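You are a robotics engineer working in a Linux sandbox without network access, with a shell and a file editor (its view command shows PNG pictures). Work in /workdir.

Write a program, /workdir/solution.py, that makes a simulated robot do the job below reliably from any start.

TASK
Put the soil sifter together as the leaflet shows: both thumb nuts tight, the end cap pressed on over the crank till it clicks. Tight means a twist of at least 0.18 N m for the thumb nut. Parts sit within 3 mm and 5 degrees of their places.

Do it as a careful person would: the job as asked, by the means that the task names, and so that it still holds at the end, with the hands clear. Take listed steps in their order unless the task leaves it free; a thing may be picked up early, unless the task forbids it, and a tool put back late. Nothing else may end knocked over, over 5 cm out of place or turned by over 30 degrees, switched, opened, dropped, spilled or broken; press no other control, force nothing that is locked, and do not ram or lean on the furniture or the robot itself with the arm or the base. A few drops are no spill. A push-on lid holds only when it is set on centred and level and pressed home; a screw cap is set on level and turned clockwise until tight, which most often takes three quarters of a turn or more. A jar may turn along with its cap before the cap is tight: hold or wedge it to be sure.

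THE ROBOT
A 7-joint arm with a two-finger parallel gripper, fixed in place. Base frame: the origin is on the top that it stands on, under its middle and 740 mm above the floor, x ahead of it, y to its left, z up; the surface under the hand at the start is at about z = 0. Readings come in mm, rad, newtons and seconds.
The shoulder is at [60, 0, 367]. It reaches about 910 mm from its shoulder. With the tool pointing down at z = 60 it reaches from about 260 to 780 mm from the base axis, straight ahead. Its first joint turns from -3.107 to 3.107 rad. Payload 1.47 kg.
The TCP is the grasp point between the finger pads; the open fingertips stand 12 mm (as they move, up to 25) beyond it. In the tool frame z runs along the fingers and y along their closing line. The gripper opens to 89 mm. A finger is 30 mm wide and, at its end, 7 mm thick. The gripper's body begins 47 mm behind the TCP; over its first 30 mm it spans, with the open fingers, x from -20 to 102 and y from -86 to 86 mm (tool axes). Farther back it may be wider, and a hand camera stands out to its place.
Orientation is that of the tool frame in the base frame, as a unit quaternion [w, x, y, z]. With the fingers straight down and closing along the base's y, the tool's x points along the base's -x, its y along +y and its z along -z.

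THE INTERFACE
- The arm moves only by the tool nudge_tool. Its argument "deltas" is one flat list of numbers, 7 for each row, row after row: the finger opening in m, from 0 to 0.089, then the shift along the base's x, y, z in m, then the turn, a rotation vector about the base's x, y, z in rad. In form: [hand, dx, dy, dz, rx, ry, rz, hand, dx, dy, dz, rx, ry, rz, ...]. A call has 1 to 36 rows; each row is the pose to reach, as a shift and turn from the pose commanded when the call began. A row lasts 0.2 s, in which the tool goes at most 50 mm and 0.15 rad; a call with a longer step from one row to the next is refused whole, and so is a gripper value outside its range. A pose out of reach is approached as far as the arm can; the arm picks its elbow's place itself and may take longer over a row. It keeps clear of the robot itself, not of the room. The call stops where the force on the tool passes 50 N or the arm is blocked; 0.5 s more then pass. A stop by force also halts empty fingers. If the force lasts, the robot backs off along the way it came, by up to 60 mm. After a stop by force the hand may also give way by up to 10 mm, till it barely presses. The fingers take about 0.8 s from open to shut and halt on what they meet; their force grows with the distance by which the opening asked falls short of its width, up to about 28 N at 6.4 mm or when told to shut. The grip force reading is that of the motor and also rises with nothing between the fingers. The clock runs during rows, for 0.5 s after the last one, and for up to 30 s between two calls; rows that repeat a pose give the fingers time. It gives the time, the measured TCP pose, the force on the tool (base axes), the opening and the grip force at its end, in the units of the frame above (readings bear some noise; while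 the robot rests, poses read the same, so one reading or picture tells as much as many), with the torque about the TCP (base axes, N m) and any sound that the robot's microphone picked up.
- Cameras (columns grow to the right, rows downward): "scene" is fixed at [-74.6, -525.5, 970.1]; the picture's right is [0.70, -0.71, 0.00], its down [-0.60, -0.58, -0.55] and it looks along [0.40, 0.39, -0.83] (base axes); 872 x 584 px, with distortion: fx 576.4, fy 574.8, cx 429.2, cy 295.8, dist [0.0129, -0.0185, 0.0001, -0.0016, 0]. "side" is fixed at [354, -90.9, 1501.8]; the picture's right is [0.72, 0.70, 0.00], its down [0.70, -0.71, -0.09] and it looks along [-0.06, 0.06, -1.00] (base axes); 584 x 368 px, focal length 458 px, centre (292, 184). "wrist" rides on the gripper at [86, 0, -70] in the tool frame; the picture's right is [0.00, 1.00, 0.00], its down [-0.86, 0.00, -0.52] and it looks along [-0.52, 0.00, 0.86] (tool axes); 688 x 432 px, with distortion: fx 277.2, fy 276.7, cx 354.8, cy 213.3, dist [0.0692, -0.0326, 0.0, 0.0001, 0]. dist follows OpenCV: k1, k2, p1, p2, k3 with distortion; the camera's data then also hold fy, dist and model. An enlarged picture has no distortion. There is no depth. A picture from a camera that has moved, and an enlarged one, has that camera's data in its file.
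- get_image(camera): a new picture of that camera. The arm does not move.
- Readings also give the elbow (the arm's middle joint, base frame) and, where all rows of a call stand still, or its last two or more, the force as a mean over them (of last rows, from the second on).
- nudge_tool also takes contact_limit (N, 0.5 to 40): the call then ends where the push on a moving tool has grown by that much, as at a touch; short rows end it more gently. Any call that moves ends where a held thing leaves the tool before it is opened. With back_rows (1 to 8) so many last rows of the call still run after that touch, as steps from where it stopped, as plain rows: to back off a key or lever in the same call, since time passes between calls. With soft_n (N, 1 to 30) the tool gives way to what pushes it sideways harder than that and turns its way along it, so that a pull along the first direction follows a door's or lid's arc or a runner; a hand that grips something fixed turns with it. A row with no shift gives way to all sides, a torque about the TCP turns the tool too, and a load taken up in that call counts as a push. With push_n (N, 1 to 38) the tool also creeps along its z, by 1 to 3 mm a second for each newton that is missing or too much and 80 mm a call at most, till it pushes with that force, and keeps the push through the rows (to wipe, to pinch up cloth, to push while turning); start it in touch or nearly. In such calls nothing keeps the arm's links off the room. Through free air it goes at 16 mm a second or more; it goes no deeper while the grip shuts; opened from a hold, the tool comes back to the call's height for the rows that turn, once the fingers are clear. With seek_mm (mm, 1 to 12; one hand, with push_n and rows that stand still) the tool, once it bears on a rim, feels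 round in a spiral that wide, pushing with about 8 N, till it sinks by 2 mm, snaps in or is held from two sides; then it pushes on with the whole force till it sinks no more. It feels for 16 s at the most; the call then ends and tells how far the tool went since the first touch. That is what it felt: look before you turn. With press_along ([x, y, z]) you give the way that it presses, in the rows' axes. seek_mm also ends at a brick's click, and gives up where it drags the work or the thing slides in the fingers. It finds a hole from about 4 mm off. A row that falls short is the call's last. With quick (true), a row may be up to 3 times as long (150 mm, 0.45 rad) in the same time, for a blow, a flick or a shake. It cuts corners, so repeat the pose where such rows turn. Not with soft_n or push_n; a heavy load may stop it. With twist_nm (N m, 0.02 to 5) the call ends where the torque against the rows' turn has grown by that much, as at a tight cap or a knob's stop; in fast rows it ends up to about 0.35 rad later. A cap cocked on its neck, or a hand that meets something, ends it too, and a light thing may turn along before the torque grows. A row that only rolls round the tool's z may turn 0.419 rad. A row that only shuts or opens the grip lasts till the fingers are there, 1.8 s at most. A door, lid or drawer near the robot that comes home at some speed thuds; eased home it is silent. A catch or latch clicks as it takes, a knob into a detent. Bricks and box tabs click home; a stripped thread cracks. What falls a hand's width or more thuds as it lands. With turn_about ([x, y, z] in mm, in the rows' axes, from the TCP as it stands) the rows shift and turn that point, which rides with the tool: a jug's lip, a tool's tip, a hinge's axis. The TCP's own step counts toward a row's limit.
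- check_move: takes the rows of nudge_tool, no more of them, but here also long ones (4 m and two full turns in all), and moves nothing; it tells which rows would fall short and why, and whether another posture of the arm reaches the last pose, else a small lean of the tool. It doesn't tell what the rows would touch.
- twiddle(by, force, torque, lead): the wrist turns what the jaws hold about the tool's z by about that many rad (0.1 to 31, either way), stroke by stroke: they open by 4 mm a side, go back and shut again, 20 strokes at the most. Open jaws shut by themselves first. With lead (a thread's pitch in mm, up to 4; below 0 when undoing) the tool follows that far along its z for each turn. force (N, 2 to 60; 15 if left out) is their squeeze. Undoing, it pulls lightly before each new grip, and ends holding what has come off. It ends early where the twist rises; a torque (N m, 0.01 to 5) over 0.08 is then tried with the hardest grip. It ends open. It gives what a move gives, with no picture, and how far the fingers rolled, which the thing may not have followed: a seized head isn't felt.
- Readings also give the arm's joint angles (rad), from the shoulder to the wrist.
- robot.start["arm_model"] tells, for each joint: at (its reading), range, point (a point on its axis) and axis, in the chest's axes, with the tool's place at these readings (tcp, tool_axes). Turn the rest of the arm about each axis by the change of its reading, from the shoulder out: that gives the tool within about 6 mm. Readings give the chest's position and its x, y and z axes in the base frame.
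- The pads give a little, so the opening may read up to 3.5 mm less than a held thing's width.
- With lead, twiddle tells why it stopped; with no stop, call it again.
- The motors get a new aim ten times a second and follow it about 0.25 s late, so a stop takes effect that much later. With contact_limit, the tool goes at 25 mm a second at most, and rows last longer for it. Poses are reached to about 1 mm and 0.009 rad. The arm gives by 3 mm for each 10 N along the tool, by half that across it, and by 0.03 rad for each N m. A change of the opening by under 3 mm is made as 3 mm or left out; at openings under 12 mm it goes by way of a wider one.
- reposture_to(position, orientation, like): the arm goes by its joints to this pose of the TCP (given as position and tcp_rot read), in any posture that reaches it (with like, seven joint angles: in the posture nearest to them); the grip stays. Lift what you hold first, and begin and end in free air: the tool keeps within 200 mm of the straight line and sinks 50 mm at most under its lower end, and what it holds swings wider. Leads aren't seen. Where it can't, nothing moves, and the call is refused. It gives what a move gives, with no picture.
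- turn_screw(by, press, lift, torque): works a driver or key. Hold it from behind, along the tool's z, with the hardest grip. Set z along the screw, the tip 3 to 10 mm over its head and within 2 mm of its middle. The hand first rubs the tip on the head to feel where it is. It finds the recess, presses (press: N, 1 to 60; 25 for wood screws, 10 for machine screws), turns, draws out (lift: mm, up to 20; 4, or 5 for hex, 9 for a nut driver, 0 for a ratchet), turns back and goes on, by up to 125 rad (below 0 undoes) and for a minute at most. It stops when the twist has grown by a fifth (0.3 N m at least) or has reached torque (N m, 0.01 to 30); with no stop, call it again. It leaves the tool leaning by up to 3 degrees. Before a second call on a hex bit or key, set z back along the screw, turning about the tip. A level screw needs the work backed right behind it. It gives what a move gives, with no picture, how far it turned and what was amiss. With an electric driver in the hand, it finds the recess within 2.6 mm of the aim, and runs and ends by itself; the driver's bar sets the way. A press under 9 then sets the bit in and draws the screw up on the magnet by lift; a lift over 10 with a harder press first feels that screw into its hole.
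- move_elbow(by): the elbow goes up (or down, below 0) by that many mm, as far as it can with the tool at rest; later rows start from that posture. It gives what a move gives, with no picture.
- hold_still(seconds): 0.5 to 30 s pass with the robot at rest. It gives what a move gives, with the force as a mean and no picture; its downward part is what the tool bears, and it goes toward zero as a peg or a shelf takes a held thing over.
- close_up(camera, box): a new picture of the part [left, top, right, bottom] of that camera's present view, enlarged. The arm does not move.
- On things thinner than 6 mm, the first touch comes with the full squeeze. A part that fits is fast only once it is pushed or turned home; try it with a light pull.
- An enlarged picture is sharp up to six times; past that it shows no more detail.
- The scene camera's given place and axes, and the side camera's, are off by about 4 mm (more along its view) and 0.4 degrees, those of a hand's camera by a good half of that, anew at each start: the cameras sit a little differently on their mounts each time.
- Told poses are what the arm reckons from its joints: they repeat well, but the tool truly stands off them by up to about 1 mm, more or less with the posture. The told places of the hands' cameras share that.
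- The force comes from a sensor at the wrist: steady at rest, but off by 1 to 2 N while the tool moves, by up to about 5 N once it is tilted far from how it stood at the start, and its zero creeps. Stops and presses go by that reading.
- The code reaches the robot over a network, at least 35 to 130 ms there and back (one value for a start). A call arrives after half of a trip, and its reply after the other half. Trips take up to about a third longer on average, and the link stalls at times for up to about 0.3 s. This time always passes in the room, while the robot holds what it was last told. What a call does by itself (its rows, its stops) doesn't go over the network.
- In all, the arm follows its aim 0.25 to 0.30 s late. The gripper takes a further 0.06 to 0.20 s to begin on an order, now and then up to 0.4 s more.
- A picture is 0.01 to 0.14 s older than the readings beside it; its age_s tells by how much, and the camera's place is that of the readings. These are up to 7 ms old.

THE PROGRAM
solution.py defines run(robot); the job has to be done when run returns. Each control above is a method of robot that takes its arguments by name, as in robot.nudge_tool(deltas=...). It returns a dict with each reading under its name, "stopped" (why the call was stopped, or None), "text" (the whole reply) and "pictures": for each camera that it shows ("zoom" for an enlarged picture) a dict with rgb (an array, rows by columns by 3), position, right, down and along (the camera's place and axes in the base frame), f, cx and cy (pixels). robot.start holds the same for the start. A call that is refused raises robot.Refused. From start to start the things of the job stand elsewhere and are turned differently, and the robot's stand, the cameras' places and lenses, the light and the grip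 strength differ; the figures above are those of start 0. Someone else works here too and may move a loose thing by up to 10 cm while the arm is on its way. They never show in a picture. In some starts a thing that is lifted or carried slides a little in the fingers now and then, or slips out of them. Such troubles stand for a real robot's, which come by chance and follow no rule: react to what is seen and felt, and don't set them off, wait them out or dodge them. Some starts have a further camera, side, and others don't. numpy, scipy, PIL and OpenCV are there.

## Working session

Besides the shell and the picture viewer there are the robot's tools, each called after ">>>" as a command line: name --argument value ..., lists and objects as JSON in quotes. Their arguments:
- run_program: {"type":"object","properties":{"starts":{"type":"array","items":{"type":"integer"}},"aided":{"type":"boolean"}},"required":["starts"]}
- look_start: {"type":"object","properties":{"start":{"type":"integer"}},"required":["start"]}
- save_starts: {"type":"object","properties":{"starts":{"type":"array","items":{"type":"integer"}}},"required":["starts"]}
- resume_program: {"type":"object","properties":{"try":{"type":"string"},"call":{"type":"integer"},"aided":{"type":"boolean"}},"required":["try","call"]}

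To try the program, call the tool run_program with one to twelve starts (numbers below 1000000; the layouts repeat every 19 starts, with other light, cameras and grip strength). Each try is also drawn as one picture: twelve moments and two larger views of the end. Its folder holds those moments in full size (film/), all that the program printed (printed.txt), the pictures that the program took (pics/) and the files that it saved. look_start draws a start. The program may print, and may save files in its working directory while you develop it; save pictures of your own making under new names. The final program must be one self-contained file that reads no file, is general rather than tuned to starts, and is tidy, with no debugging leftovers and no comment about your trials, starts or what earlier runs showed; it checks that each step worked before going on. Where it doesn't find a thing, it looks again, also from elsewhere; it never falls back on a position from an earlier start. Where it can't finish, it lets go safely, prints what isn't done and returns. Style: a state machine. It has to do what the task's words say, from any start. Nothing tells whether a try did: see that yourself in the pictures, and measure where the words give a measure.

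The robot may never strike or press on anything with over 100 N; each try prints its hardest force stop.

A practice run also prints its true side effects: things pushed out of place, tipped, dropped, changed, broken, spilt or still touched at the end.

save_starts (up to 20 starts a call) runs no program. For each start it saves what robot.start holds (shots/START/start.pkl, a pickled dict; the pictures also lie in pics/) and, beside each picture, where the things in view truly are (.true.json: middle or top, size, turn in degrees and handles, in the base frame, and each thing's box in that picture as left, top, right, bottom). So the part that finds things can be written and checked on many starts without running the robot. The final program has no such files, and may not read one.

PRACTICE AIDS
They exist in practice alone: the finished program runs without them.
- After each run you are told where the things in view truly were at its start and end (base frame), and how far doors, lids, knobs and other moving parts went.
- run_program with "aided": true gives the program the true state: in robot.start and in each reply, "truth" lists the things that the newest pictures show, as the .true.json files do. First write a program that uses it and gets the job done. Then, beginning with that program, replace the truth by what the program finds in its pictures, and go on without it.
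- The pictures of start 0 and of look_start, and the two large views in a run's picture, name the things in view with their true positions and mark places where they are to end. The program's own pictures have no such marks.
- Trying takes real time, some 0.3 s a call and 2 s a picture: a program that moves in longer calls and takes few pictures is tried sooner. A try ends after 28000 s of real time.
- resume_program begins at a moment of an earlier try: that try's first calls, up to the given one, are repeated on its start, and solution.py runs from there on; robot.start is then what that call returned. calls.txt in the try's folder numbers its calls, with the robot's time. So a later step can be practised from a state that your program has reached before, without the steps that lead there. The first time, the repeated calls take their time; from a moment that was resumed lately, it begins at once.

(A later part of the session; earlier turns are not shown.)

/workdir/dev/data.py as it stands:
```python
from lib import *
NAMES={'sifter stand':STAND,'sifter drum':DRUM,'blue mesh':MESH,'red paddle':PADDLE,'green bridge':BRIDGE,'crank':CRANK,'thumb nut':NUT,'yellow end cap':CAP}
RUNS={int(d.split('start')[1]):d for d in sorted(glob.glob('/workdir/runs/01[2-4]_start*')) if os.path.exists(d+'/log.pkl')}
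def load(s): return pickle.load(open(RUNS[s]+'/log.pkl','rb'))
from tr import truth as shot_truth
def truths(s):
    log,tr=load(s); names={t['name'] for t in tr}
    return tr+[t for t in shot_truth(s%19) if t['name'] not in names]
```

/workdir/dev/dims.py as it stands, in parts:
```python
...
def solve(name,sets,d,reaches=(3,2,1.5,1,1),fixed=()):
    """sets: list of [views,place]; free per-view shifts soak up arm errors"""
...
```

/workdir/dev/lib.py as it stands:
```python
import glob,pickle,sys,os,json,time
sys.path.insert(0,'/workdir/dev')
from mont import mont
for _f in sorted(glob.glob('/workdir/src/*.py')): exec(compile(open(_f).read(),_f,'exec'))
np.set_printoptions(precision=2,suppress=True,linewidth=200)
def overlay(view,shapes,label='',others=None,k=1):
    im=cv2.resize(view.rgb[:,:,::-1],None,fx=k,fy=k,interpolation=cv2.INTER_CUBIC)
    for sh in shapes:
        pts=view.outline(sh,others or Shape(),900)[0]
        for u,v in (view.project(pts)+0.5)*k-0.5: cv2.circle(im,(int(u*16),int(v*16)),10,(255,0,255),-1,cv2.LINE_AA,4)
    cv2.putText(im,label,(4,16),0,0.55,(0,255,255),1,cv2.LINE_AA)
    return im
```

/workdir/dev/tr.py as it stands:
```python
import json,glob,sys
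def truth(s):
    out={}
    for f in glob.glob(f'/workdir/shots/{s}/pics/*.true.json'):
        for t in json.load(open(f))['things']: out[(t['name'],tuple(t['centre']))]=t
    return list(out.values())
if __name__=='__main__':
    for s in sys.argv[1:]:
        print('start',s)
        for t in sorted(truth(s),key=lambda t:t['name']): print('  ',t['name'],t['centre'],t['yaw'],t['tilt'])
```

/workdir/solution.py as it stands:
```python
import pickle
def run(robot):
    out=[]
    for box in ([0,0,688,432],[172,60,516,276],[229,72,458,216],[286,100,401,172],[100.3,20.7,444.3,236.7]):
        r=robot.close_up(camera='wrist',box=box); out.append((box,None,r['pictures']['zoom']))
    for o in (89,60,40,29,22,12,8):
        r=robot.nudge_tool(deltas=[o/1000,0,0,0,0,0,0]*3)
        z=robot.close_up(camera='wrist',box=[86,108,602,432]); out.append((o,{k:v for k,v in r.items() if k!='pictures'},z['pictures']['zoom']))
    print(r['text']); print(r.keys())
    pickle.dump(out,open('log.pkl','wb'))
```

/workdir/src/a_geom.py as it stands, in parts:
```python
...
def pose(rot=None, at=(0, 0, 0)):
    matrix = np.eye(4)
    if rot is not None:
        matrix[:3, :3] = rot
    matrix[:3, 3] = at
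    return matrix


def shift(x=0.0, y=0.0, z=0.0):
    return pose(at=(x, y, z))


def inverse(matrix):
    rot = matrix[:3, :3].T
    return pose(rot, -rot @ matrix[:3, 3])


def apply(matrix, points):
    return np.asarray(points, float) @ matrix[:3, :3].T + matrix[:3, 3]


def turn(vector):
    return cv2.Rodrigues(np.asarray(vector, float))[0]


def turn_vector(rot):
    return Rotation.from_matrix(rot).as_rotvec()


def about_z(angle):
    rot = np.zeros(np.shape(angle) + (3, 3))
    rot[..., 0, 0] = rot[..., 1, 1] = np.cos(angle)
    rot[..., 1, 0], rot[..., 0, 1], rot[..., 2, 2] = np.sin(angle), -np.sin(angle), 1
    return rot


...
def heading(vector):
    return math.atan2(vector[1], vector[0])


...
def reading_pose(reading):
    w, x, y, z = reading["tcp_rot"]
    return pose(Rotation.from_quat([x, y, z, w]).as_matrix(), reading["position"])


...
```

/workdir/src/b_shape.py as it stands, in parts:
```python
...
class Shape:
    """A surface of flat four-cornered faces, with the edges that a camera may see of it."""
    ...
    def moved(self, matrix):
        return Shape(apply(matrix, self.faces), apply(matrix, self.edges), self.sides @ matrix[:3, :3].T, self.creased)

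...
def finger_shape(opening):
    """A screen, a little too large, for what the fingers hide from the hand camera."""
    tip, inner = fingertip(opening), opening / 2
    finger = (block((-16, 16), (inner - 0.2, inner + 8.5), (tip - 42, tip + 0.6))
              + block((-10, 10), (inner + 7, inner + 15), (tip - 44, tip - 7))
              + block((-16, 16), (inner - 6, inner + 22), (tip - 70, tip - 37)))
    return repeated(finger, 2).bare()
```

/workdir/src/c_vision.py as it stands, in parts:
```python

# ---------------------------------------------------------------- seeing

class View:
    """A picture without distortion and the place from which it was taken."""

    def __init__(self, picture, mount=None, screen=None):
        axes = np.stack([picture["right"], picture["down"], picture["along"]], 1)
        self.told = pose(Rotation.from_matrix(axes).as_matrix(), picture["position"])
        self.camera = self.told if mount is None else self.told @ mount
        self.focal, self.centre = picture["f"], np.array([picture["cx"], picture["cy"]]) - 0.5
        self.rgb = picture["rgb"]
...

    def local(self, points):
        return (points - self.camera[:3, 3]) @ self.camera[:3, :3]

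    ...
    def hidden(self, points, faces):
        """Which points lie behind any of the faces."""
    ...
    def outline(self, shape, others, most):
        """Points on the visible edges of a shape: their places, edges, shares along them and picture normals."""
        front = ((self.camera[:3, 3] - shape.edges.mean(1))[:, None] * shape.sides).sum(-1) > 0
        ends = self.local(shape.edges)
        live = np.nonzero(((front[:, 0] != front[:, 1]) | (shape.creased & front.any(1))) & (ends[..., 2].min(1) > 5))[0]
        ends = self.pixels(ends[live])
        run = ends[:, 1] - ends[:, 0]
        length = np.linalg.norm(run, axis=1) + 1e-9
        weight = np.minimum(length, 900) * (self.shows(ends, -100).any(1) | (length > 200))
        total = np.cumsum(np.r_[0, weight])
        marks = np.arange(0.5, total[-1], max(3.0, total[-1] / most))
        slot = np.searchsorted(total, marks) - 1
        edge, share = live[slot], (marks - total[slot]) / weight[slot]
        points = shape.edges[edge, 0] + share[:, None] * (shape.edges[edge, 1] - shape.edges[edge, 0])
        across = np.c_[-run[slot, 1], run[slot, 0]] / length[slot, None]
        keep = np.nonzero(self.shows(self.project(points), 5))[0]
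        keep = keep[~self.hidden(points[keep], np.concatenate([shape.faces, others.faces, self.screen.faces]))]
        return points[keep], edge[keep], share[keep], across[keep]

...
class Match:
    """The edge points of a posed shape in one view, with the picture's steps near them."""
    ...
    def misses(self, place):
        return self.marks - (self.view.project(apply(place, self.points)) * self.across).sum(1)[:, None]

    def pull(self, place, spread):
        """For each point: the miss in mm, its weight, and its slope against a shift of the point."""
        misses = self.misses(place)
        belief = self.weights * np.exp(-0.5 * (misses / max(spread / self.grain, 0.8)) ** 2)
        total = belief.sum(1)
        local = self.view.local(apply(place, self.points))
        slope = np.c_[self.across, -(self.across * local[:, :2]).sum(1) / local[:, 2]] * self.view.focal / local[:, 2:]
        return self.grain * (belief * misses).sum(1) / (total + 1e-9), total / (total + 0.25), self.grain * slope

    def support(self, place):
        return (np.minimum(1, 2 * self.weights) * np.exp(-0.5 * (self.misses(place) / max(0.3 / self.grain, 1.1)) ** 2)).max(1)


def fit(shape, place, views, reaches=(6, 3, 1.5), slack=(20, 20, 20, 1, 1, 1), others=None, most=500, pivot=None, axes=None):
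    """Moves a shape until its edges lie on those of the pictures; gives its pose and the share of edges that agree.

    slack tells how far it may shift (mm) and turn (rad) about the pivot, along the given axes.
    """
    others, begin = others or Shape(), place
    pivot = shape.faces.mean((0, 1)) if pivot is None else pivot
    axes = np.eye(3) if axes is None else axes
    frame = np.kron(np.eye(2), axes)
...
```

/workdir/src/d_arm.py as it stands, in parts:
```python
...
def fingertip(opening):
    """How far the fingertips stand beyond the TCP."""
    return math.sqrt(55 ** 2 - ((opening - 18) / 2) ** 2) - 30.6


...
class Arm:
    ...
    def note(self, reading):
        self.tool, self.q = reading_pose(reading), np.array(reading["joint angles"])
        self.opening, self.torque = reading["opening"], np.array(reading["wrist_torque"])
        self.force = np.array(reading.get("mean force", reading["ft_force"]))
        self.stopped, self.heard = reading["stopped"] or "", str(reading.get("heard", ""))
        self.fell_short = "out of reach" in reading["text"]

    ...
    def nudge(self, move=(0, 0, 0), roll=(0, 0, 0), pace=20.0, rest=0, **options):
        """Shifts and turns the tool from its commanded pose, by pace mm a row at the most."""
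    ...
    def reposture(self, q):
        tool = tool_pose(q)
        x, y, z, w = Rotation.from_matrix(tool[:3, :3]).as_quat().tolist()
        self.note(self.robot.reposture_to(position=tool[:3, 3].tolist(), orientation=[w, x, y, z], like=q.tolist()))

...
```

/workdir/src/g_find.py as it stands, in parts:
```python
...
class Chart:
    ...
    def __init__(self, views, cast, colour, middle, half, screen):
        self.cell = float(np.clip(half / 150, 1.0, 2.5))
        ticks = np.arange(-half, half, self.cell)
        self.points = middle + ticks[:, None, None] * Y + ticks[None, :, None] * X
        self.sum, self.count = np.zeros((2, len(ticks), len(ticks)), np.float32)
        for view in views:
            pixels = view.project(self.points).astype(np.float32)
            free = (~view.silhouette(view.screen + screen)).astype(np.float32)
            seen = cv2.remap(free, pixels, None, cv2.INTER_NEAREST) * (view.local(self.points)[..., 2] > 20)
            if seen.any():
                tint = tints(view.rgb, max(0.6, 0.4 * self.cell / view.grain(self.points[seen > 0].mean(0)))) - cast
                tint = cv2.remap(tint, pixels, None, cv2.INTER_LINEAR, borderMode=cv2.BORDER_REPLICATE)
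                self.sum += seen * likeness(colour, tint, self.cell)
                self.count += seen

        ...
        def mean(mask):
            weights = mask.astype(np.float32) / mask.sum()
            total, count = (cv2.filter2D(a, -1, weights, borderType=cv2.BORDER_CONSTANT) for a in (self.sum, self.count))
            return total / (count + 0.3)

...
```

```bash
cd /workdir && cat src/*.py > solution.py && cat >> solution.py <<'E'
def run(robot):
    np.set_printoptions(precision=2,suppress=True)
    arm=Arm(robot)
    def rep(tag):
        a=arm.tool.copy(); p0=robot.close_up(camera='wrist',box=[300,190,415,262])['pictures']['zoom']
        arm.note(robot.hold_still(seconds=1)); p=robot.close_up(camera='wrist',box=[300,190,415,262])['pictures']['zoom']
        r=inverse(arm.tool)@View(p).told
        print(tag,'tcp',arm.tool[:3,3],'settle',arm.tool[:3,3]-a[:3,3],'cam settle',p['position']-p0['position'],'rel',r[:3,3],'in base',arm.tool[:3,:3]@(r[:3,3]-(86,0,-69.5)))
    rep('start'); rep('same')
    for i in range(3): arm.nudge((0,0,0),(0,0,0.8 if arm.q[6]>0 or i and sg>0 else -0.8)); sg=1 if arm.q[6]>-1 else -1; rep('roll')
    for m in ((-10,0,0),(-10,0,0),(-30,0,0),(-60,0,0),(0,-10,0),(0,-30,0),(0,-80,0),(0,0,-30),(0,0,-60)): arm.nudge(m); rep(str(m))
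    q=arm.q.copy(); q[0]-=0.5; arm.reposture(q); rep('reposture')
    q[0]+=0.5; arm.reposture(q); rep('back')
E
```

```text
(no output)
```

>>> run_program --starts '[2]'

```text
start 2: the program ran to its end; ended at 49 s after 62 calls; force stops 0; side effects: none; picture: runs/016_start2/film.png
truly, at the start (base frame, mm): sifter stand middle [289.0, 89.0, 68.0], turned 81.0 degrees; sifter drum middle [218.0, 341.0, 35.0], turned -91.0 degrees; blue mesh middle [399.0, 413.0, 19.0], turned -97.0 degrees; red paddle middle [289.0, -136.0, 52.0], turned -180.0 degrees; green bridge middle [190.0, -238.0, 26.0], turned -92.0 degrees; crank middle [370.0, -382.0, 30.0], turned 138.0 degrees; thumb nut middle [332.0, -253.0, 17.0], turned -33.0 degrees; thumb nut middle [383.0, -203.0, 17.0], turned 10.0 degrees; yellow end cap middle [447.0, -239.0, 17.0], turned 102.0 degrees; sifter leaflet middle [590.0, 80.0, 133.0], turned -90.0 degrees; left sifter parts board middle [291.0, 401.0, 5.0], turned -91.0 degrees
truly, at the end (base frame, mm): sifter stand middle [289.0, 89.0, 68.0], turned 81.0 degrees; sifter drum middle [218.0, 341.0, 35.0], turned -91.0 degrees; blue mesh middle [399.0, 413.0, 19.0], turned -97.0 degrees; red paddle middle [289.0, -136.0, 52.0], turned -180.0 degrees; green bridge middle [190.0, -238.0, 26.0], turned -92.0 degrees; crank middle [370.0, -382.0, 30.0], turned 138.0 degrees; thumb nut middle [332.0, -253.0, 17.0], turned -33.0 degrees; thumb nut middle [383.0, -203.0, 17.0], turned 10.0 degrees; yellow end cap middle [447.0, -239.0, 17.0], turned 102.0 degrees; sifter leaflet middle [590.0, 80.0, 133.0], turned -90.0 degrees; right sifter parts board middle [309.0, -242.0, 19.0], turned -92.0 degrees
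start tcp [451.8 101.9 298.7] settle [ 0.1 -0.2  0. ] cam settle [ 0.   0.  -0.1] rel [ 85.7  -1.  -69.8] in base [ 0.3 -1.   0.3]
same tcp [451.8 101.9 298.7] settle [0. 0. 0.] cam settle [ 0.   0.  -0.1] rel [ 85.7  -1.  -69.8] in base [ 0.3 -1.   0.3]
roll tcp [451.9 102.2 298.8] settle [0.1 0.  0.1] cam settle [-0.1 -0.2  0.1] rel [ 84.87  -0.45 -69.57] in base [ 0.47 -1.12  0.07]
roll tcp [451.7 101.9 298.7] settle [0.  0.2 0.4] cam settle [-0.1  0.2  0.3] rel [ 84.84   0.1  -69.62] in base [ 0.07 -1.16  0.12]
roll tcp [451.8 102.  298.6] settle [-0.1  0.1 -0.1] cam settle [-0.2  0.2  0. ] rel [ 85.03   0.9  -69.64] in base [-0.1  -1.32  0.14]
(-10, 0, 0) tcp [441.9 101.7 298.8] settle [ 0.3 -0.1  0.3] cam settle [0.2 0.  0. ] rel [ 85.66   0.66 -69.24] in base [ 0.2  -0.72 -0.26]
(-10, 0, 0) tcp [431.8 101.7 298.7] settle [0.2 0.1 0.1] cam settle [ 0.2  0.1 -0.1] rel [ 85.44   0.6  -69.64] in base [-0.   -0.82  0.14]
(-30, 0, 0) tcp [401.7 101.7 299.2] settle [ 0.4 -0.1  0.1] cam settle [0.4 0.  0.1] rel [ 85.37   0.42 -69.24] in base [-0.18 -0.74 -0.26]
(-60, 0, 0) tcp [342.  101.1 299. ] settle [0. 0. 0.] cam settle [0.2 0.  0. ] rel [ 85.21   0.15 -69.44] in base [-0.48 -0.64 -0.06]
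(0, -10, 0) tcp [342.2  92.1 298.9] settle [ 0.   0.1 -0.1] cam settle [0.  0.2 0. ] rel [ 85.16   0.5  -69.54] in base [-0.28 -0.94  0.04]
(0, -30, 0) tcp [341.2  61.6 299.3] settle [0.2 0.1 0.2] cam settle [0.1 0.2 0.1] rel [ 85.37   0.42 -69.24] in base [-0.18 -0.74 -0.26]
(0, -80, 0) tcp [341.8 -18.5 298.8] settle [ 0.   0.5 -0.1] cam settle [-0.1  0.5 -0.1] rel [ 85.37   0.42 -69.44] in base [-0.18 -0.74 -0.06]
(0, 0, -30) tcp [342.  -18.1 268.6] settle [0.1 0.  0.1] cam settle [0.  0.1 0.3] rel [ 85.3    0.64 -69.74] in base [-0.08 -0.94  0.24]
(0, 0, -60) tcp [341.7 -18.5 209.1] settle [ 0.4 -0.2  0.5] cam settle [ 0.2 -0.1  0.4] rel [ 85.38   0.71 -69.54] in base [ 0.02 -0.94  0.04]
reposture tcp [ 299.  -151.3  209.3] settle [0.2 0.4 0. ] cam settle [ 0.1  0.3 -0.1] rel [ 85.73   0.68 -69.43] in base [-0.1  -0.73 -0.07]
back tcp [342.1 -18.2 209.2] settle [ 0.  -0.2 -0.1] cam settle [-0.2 -0.2  0. ] rel [ 85.09   0.68 -69.54] in base [-0.21 -1.12  0.04]
```

```bash
cd /workdir && python3 - <<'E'
s=open('src/c_vision.py').read()
a=s.index('class View:'); b=s.index('    def local(self')
s=s[:a]+'''def camera_pose(picture):
    axes = np.stack([picture["right"], picture["down"], picture["along"]], 1)
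    return pose(Rotation.from_matrix(axes).as_matrix(), picture["position"])


class View:
    """A picture of the hand camera, without distortion; mount is how the camera truly sits on the tool."""

    def __init__(self, picture, tool, mount, opening):
        self.tool, self.camera = tool, tool @ mount
        self.focal, self.centre = picture["f"], np.array([picture["cx"], picture["cy"]]) - 0.5
        self.rgb = picture["rgb"]
        self.size = np.array(self.rgb.shape[1::-1])
        self.fingers = finger_shape(opening).moved(tool)
        self.tone = np.log(cv2.GaussianBlur(self.rgb.astype(np.float32), (0, 0), 0.8) + 25)

'''+s[b:]
s=s.replace('''        keep = keep[~self.hidden(points[keep], np.concatenate([shape.faces, others.faces, self.screen.faces]))]
''','''        if len(shape.faces):
            keep = keep[~self.hidden(points[keep], np.concatenate([shape.faces, others.faces, self.fingers.faces]))]
''')
a=s.index('def fit(')
s=s[:a]+'''def fit(shape, place, views, reaches=(6, 3, 1.5), slack=(20, 20, 20, 1, 1, 1), others=None, most=500, pivot=None):
    """Moves a shape until its edges lie on those of the pictures; gives its pose and the share of edges that agree.

    slack tells how far it may shift (mm) and turn (rad) about the pivot. Each view has a little play of its own.
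    """
    others, begin = others or Shape(), place
    pivot = shape.faces.mean((0, 1)) if pivot is None else pivot
    stiffness = np.diag(1 / np.square(np.r_[slack, np.full(3 * len(views), 0.25 if len(views) > 1 else 0.01)]))
    plays = np.zeros((len(views), 3))
    for reach in reaches:
        matches = [(i, Match(view, shape, shift(*plays[i]) @ place, others, reach, most)) for i, view in enumerate(views)]
        matches = [(i, match) for i, match in matches if len(match.points) > 5]
        if not matches:
            return place, 0.0
        for spread in reach * NARROWING:
            middle = apply(place, pivot)
            drift = np.r_[middle - apply(begin, pivot), turn_vector(place[:3, :3] @ begin[:3, :3].T), plays.ravel()]
            matrix, vector = stiffness.copy(), -stiffness @ drift
            for i, match in matches:
                miss, weight, slope = match.pull(shift(*plays[i]) @ place, spread)
                slope = slope @ match.view.camera[:3, :3].T
                rows = np.zeros((len(miss), len(drift)))
                rows[:, :6] = np.c_[slope, np.cross(apply(place, match.points) - middle, slope)]
                rows[:, 6 + 3 * i:9 + 3 * i] = slope
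                matrix += rows.T @ (rows * weight[:, None])
                vector += rows.T @ (weight * miss)
            step = np.linalg.solve(matrix, vector)
            place = shift(*(middle + step[:3])) @ pose(turn(step[3:6])) @ shift(*-middle) @ place
            plays = plays + step[6:].reshape(-1, 3)
    return place, float(np.concatenate([match.support(shift(*plays[i]) @ place) for i, match in matches]).mean())


def calibrate(shape, place, views, mount):
    """Finds how the hand camera truly sits, from views of the open fingers and of a shape that stands on the table."""
    stiffness = np.diag(1 / np.square([30, 30, 1, 0.002, 0.002, 1, 3, 3, 3, 0.006, 0.006, 0.006]))
    place, total = pose(about_z(heading(place[:3, 0])), place[:3, 3] * (1, 1, 0)), np.zeros(12)
    for reach in (7, 5, 3, 2, 1.2):
        matches = [(Match(view, shape, place, Shape(), reach, 700), None) for view in views]
        matches += [(Match(view, finger_edges(), view.tool, Shape(), reach, 100), view.tool) for view in views]
        for spread in reach * NARROWING:
            matrix, vector = stiffness.copy(), -stiffness @ total
            for match, tool in (entry for entry in matches if len(entry[0].points) > 5):
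                at = place if tool is None else tool
                miss, weight, slope = match.pull(at, spread)
                points, outer = apply(at, match.points), slope @ match.view.camera[:3, :3].T * (tool is None)
                rows = np.c_[outer, np.cross(points - place[:3, 3], outer), -slope, -np.cross(match.view.local(points), slope)]
                matrix += rows.T @ (rows * weight[:, None])
                vector += rows.T @ (weight * miss)
            step = np.linalg.solve(matrix, vector)
            total += step
            place = pose(turn(step[3:6]) @ place[:3, :3], place[:3, 3] + step[:3])
            mount = mount @ pose(turn(step[9:]), step[6:9])
            for view in views:
                view.camera = view.tool @ mount
    return pose(about_z(heading(place[:3, 0])), place[:3, 3] * (1, 1, 0)), mount
'''
s=s.replace('''        return self.grain * (belief * misses).sum(1) / (total + 1e-9), total / (total + 0.25), self.grain * slope
''','''        weight = total / (total + 0.25) * min(1.0, 150 / len(total)) / (0.5 + spread) ** 2
        return self.grain * (belief * misses).sum(1) / (total + 1e-9), weight, self.grain * slope
''')
s=s.replace('''# ---------------------------------------------------------------- seeing
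''','''# ---------------------------------------------------------------- seeing

NARROWING = np.array([0.6, 0.45, 0.35, 0.25, 0.18, 0.13])

''')
open('src/c_vision.py','w').write(s)
s=open('src/b_shape.py').read()
s+='''

def finger_edges():
    """Straight stretches of the outline of the wide open fingers, as the hand camera sees them."""
    left = np.array([[(-15, FY1, -18), (-15, FY1, 6)], [(-11, 44.5, FZ), (11, 44.5, FZ)], [(15, FY2, -8), (15, FY2, 6)]])
    return Shape((), np.concatenate([left, left * (1, -1, 1)]), np.tile(-Z, (6, 2, 1)), [True] * 6)
'''
open('src/b_shape.py','w').write(s)
s=open('src/g_find.py').read().replace('view.screen + screen','view.fingers + screen'); open('src/g_find.py','w').write(s)
E
cd dev && cat >> data.py <<'E'
_st=pickle.load(open('/workdir/shots/0/start.pkl','rb'))
OT=pose((inverse(reading_pose(_st))@camera_pose(_st['pictures']['wrist']))[:3,:3],(86,0,-69.5))
def mkview(p,mount=None,opening=89): return View(p,camera_pose(p)@inverse(OT),OT if mount is None else mount,opening)
E
cat > t16.py <<'E'
from data import *
import lib
D,MT=pickle.load(open('dims2.pkl','rb'))
lib.FY1,lib.FZ,lib.FY2=44.5,fingertip(89),51.5
for it in range(3):
  rows=[]
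  for s in MT:
    log,tr=load(s); ms=[[] for _ in range(6)]; gs=[[] for _ in range(6)]
    for l in log:
        v=mkview(l[3],OT@MT[s]); m=Match(v,finger_edges(),v.tool,Shape(),2.5,100)
        if len(m.points)<8: continue
        k=m.weights.argmax(1); i=np.arange(len(k)); mm=m.misses(v.tool)[i,k]*m.grain; w=m.weights[i,k]
        sl=m.pull(v.tool,1)[2]@v.camera[:3,:3].T@v.tool[:3,:3]
        for e in range(6):
            sel=(m.edge==e)&(w>0.7); d=np.array([(0,1,0),(0,0,1),(0,1,0),(0,-1,0),(0,0,1),(0,-1,0)][e])
            ms[e]+=list(mm[sel]/(sl[sel]@d))
    r=np.array([np.median(x) for x in ms]); rows.append((r[:3]+r[3:])/2)
  print(np.mean(rows,0),np.std(rows,0)); d=np.mean(rows,0); lib.FY1+=d[0]; lib.FZ+=d[1]; lib.FY2+=d[2]; print(lib.FY1,lib.FZ,lib.FY2,fingertip(89))
E
python3 t16.py
```

```text
[ 0.63 -0.71  1.19] [0.16 0.46 0.25]
45.12994529280385 10.695644065996994 52.68959931733369 11.408927622589935
[0.   0.   0.02] [0.16 0.46 0.26]
45.131775541865856 10.699136108979319 52.70639239642333 11.408927622589935
[ 0. -0.  0.] [0.16 0.46 0.26]
45.131921380463304 10.698827166913713 52.70668291457936 11.408927622589935
```

```bash
cd /workdir; ls -la . src dev | head -100; wc -l src/*.py; cat src/a_geom.py src/b_shape.py
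```

```text
.:
total 92
drwxr-xr-x  8 agent agent  4096 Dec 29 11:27 .
drwxr-xr-x 22 root  root   4096 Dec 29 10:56 ..
drwxr-xr-x  2 agent agent  4096 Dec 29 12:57 dev
drwxr-xr-x  2 agent agent  4096 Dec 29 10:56 pics
drwxr-xr-x 40 agent agent  4096 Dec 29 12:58 runs
drwxr-xr-x 22 agent agent  4096 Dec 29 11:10 shots
-rw-r--r--  1 agent agent 54560 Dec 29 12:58 solution.py
drwxr-xr-x  2 agent agent  4096 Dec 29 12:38 src
drwxr-xr-x  3 agent agent  4096 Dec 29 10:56 start0

dev:
total 208
drwxr-xr-x 2 agent agent  4096 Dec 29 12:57 .
drwxr-xr-x 8 agent agent  4096 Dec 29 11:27 ..
-rw-r--r-- 1 agent agent  6546 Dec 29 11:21 base.py
-rw-r--r-- 1 agent agent  2674 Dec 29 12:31 col1.py
-rw-r--r-- 1 agent agent 12995 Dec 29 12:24 d_arm_old.py
-rw-r--r-- 1 agent agent   805 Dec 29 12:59 data.py
-rw-r--r-- 1 agent agent  2913 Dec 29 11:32 dims.pkl
-rw-r--r-- 1 agent agent  5439 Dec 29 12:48 dims.py
-rw-r--r-- 1 agent agent  4867 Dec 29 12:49 dims2.pkl
-rw-r--r-- 1 agent agent   559 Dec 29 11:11 ex1.py
-rw-r--r-- 1 agent agent   981 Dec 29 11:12 ex2.py
-rw-r--r-- 1 agent agent  1154 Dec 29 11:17 ex3.py
-rw-r--r-- 1 agent agent  1846 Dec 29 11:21 ex4.py
-rw-r--r-- 1 agent agent  2657 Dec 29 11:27 ex5.py
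-rw-r--r-- 1 agent agent  4867 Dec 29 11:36 ex6.py
-rw-r--r-- 1 agent agent  5830 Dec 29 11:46 ex7.py
-rw-r--r-- 1 agent agent  4640 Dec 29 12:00 exhead.py
-rw-r--r-- 1 agent agent    75 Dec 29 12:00 extail.py
-rw-r--r-- 1 agent agent   653 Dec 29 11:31 lib.py
-rwxr-xr-x 1 agent agent   105 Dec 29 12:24 mk.sh
-rw-r--r-- 1 agent agent   711 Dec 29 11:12 mont.py
-rw-r--r-- 1 agent agent   700 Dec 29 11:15 pic.py
-rw-r--r-- 1 agent agent   425 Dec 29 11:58 showlog.py
-rw-r--r-- 1 agent agent   337 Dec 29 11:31 t1.py
-rw-r--r-- 1 agent agent  1948 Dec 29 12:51 t10.py
-rw-r--r-- 1 agent agent  2530 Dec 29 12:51 t11.py
-rw-r--r-- 1 agent agent  3269 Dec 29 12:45 t12.py
-rw-r--r-- 1 agent agent  3301 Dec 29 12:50 t12b.py
-rw-r--r-- 1 agent agent   711 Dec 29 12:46 t13.py
-rw-r--r-- 1 agent agent   724 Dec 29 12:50 t13b.py
-rw-r--r-- 1 agent agent  2325 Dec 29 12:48 t14.py
-rw-r--r-- 1 agent agent   915 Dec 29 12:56 t15.py
-rw-r--r-- 1 agent agent   936 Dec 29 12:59 t16.py
-rw-r--r-- 1 agent agent   241 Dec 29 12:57 t17.py
-rw-r--r-- 1 agent agent  1698 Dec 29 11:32 t2.py
-rw-r--r-- 1 agent agent   329 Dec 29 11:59 t3.py
-rw-r--r-- 1 agent agent   742 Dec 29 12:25 t4.py
-rw-r--r-- 1 agent agent   559 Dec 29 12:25 t5.py
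-rw-r--r-- 1 agent agent   775 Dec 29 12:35 t6.py
-rw-r--r-- 1 agent agent  1106 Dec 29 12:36 t7.py
-rw-r--r-- 1 agent agent  2468 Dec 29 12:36 t8.py
-rw-r--r-- 1 agent agent   895 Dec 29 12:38 t9.py
-rw-r--r-- 1 agent agent   413 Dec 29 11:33 tr.py

src:
total 72
drwxr-xr-x 2 agent agent  4096 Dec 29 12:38 .
drwxr-xr-x 8 agent agent  4096 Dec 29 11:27 ..
-rw-r--r-- 1 agent agent  5268 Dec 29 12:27 a_geom.py
-rw-r--r-- 1 agent agent  4053 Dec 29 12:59 b_shape.py
-rw-r--r-- 1 agent agent 11039 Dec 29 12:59 c_vision.py
-rw-r--r-- 1 agent agent 16724 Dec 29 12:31 d_arm.py
-rw-r--r-- 1 agent agent  7377 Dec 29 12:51 e_parts.py
-rw-r--r-- 1 agent agent  3664 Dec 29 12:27 f_eye.py
-rw-r--r-- 1 agent agent  6364 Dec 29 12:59 g_find.py
  179 src/a_geom.py
   98 src/b_shape.py
  195 src/c_vision.py
  345 src/d_arm.py
  135 src/e_parts.py
   63 src/f_eye.py
  126 src/g_find.py
 1141 total
"""Assembles the soil sifter: drum, mesh, paddle, bridge, two thumb nuts, crank and end cap.

Parts are found by their colour, and their poses are fitted to the edges in the hand camera's
pictures. A part that lies tipped or far away is first stood up on a free spot. Lengths are in mm,
angles in rad, and poses are 4 x 4 matrices in the base frame.
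"""
import itertools
import math

import cv2
import numpy as np
from scipy.spatial import ConvexHull
from scipy.spatial.transform import Rotation

PI = math.pi
X, Y, Z = np.eye(3)


class Setback(Exception):
    """A step did not work out; the state machine looks again and repeats it."""


# ---------------------------------------------------------------- geometry

def pose(rot=None, at=(0, 0, 0)):
    matrix = np.eye(4)
    if rot is not None:
        matrix[:3, :3] = rot
    matrix[:3, 3] = at
    return matrix


def shift(x=0.0, y=0.0, z=0.0):
    return pose(at=(x, y, z))


def inverse(matrix):
    rot = matrix[:3, :3].T
    return pose(rot, -rot @ matrix[:3, 3])


def apply(matrix, points):
    return np.asarray(points, float) @ matrix[:3, :3].T + matrix[:3, 3]


def turn(vector):
    return cv2.Rodrigues(np.asarray(vector, float))[0]


def turn_vector(rot):
    return Rotation.from_matrix(rot).as_rotvec()


def about_z(angle):
    rot = np.zeros(np.shape(angle) + (3, 3))
    rot[..., 0, 0] = rot[..., 1, 1] = np.cos(angle)
    rot[..., 1, 0], rot[..., 0, 1], rot[..., 2, 2] = np.sin(angle), -np.sin(angle), 1
    return rot


def about_y(angle):
    rot = np.zeros(np.shape(angle) + (3, 3))
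    rot[..., 0, 0] = rot[..., 2, 2] = np.cos(angle)
    rot[..., 0, 2], rot[..., 2, 0], rot[..., 1, 1] = np.sin(angle), -np.sin(angle), 1
    return rot


def spin(angle):
    return pose(about_z(angle))


def wrap(angle, period=2 * PI):
    return (angle + period / 2) % period - period / 2


def norm(vector):
    return float(np.linalg.norm(vector))


def unit(vector):
    return np.asarray(vector, float) / max(norm(vector), 1e-9)


def heading(vector):
    return math.atan2(vector[1], vector[0])


def direction(angle):
    return np.array([math.cos(angle), math.sin(angle), 0.0])


def angle_between(a, b):
    return math.acos(np.clip(unit(a) @ unit(b), -1, 1))


def tilt(matrix):
    return angle_between(matrix[:3, 2], Z)


def swing(a, b):
    """The shortest turn that takes direction a to direction b."""
    axis = np.cross(a, b)
    return turn(unit(axis if norm(axis) > 1e-9 else np.cross(a, [0.6, 0.8, 0])) * angle_between(a, b))


def levelled(matrix):
    return pose(swing(matrix[:3, 2], Z) @ matrix[:3, :3], matrix[:3, 3])


def blend(a, b, share):
    rot = turn(share * turn_vector(b[:3, :3] @ a[:3, :3].T)) @ a[:3, :3]
    return pose(rot, a[:3, 3] + share * (b[:3, 3] - a[:3, 3]))


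def gap(a, b):
    """Distance and angle between two poses."""
    return norm(a[:3, 3] - b[:3, 3]), norm(turn_vector(a[:3, :3] @ b[:3, :3].T))


def reading_pose(reading):
    w, x, y, z = reading["tcp_rot"]
    return pose(Rotation.from_quat([x, y, z, w]).as_matrix(), reading["position"])


class Box:
    """A solid for collision checks."""

    def __init__(self, size, place):
        self.half, self.place = np.asarray(size, float) / 2, place
        self.reach = norm(self.half)

    def moved(self, matrix):
        return Box(2 * self.half, matrix @ self.place)

    def distance(self, points):
        over = np.abs((points - self.place[:3, 3]) @ self.place[:3, :3]) - self.half
        return np.linalg.norm(np.maximum(over, 0), axis=-1) + np.minimum(over.max(-1), 0)


class Tube:
    """A hollow or, with no inner radius, a full cylinder for collision checks."""

    def __init__(self, inner, outer, height, place):
        self.inner, self.outer, self.height, self.place = inner, outer, height, place
        self.reach = math.hypot(outer, height / 2)

    def moved(self, matrix):
        return Tube(self.inner, self.outer, self.height, matrix @ self.place)

    def distance(self, points):
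        local = (points - self.place[:3, 3]) @ self.place[:3, :3]
        radius = np.hypot(local[..., 0], local[..., 1])
        side = np.maximum(radius - self.outer, self.inner - radius) if self.inner else radius - self.outer
        end = np.abs(local[..., 2]) - self.height / 2
        return np.hypot(np.maximum(side, 0), np.maximum(end, 0)) + np.minimum(np.maximum(side, end), 0)


def box(xs, ys, zs):
    return Box([np.ptp(xs), np.ptp(ys), np.ptp(zs)], shift(np.mean(xs), np.mean(ys), np.mean(zs)))


def tube(inner, outer, zs, x=0.0, y=0.0):
    return Tube(inner, outer, np.ptp(zs), shift(x, y, np.mean(zs)))


def clearance(balls, solids, limit=80.0):
    """The least gap, up to limit, between balls (x, y, z, radius) and solids, along the last row axis."""
    least = np.full(balls.shape[:-2], limit)
    flat = balls.reshape(-1, 4)
    middle = (flat[:, :3].min(0) + flat[:, :3].max(0)) / 2
    reach = (np.linalg.norm(flat[:, :3] - middle, axis=1) + flat[:, 3]).max() + limit
    for solid in solids:
        if norm(solid.place[:3, 3] - middle) < reach + solid.reach:
            least = np.minimum(least, (solid.distance(balls[..., :3]) - balls[..., 3]).min(-1))
    return least


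def carry(matrix, balls):
    return np.c_[apply(matrix, balls[:, :3]), balls[:, 3]]


# ---------------------------------------------------------------- shapes

class Shape:
    """A surface of flat four-cornered faces, with the edges that a camera may see of it."""

    def __init__(self, faces=(), edges=(), sides=(), creased=()):
        self.faces = np.reshape(faces, (-1, 4, 3)).astype(float)
        self.edges = np.reshape(edges, (-1, 2, 3)).astype(float)
        self.sides = np.reshape(sides, (-1, 2, 3)).astype(float)
        self.creased = np.array(creased, bool).ravel()

    def __add__(self, other):
        return Shape(*(np.concatenate([getattr(self, k), getattr(other, k)]) for k in ("faces", "edges", "sides", "creased")))

    def moved(self, matrix):
        return Shape(apply(matrix, self.faces), apply(matrix, self.edges), self.sides @ matrix[:3, :3].T, self.creased)

    def bare(self):
        """The same surface as a mere screen, without edges."""
        return Shape(self.faces)


def normals(faces):
    out = np.cross(faces[..., 2, :] - faces[..., 0, :], faces[..., 3, :] - faces[..., 1, :])
    return out / np.maximum(np.linalg.norm(out, axis=-1, keepdims=True), 1e-12)


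def loft(rings):
    """The surface through rings of points; each runs anticlockwise, and they rise on the outer side."""
    rings = np.asarray(rings, float)
    onward = np.roll(rings, -1, 1)
    faces = np.stack([rings[:-1], onward[:-1], onward[1:], rings[1:]], 2)
    out = normals(faces)
    edges = np.concatenate([np.stack([rings[1:-1], onward[1:-1]], 2), np.stack([rings[:-1], rings[1:]], 2)])
    sides = np.concatenate([np.stack([out[:-1], out[1:]], 2), np.stack([np.roll(out, 1, 1), out], 2)])
    return Shape(faces, edges, sides, (sides[..., 0, :] * sides[..., 1, :]).sum(-1) < 0.85)


def circle(radius, count=32):
    angles = np.arange(count) * 2 * PI / count
    return radius * np.c_[np.cos(angles), np.sin(angles)]


def at_height(outline, z):
    return np.c_[outline, np.full(len(outline), z)]


def lathe(profile, count=32, x=0.0):
    """A turned surface; the profile of (radius, height) runs outward below and inward on top."""
    return loft([at_height(circle(r, count) + (x, 0), z) for r, z in profile])


def prism(outline, low, high):
    outline = np.asarray(outline, float)
    middle = np.tile(outline.mean(0), (len(outline), 1))
    return loft([at_height(middle, low), at_height(outline, low), at_height(outline, high), at_height(middle, high)])


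def oblong(xs, ys):
    return np.array([(xs[0], ys[0]), (xs[1], ys[0]), (xs[1], ys[1]), (xs[0], ys[1])], float)


def block(xs, ys, zs):
    return prism(oblong(xs, ys), *zs)


def mouth(outline, z, facing):
    """The rim of a hole in a face that looks up (1) or down (-1)."""
    points = at_height(outline, z)
    return Shape((), np.stack([points, np.roll(points, -1, 0)], 1), np.tile(facing * Z, (len(points), 2, 1)), [True] * len(points))


def slab(a, b, thickness, low, high):
    """An upright plate between two points of the plane."""
    a, b = np.asarray(a, float), np.asarray(b, float)
    across = unit([a[1] - b[1], b[0] - a[0]]) * thickness / 2
    return prism([a - across, b - across, b + across, a + across], low, high)


def repeated(shape, count):
    return sum((shape.moved(spin(2 * PI * i / count)) for i in range(1, count)), shape)


def finger_shape(opening):
    """A screen, a little too large, for what the fingers hide from the hand camera."""
    tip, inner = fingertip(opening), opening / 2
    finger = (block((-16, 16), (inner - 0.2, inner + 8.5), (tip - 42, tip + 0.6))
              + block((-10, 10), (inner + 7, inner + 15), (tip - 44, tip - 7))
              + block((-16, 16), (inner - 6, inner + 22), (tip - 70, tip - 37)))
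    return repeated(finger, 2).bare()


def finger_edges():
    """Straight stretches of the outline of the wide open fingers, as the hand camera sees them."""
    left = np.array([[(-15, FY1, -18), (-15, FY1, 6)], [(-11, 44.5, FZ), (11, 44.5, FZ)], [(15, FY2, -8), (15, FY2, 6)]])
    return Shape((), np.concatenate([left, left * (1, -1, 1)]), np.tile(-Z, (6, 2, 1)), [True] * 6)
```

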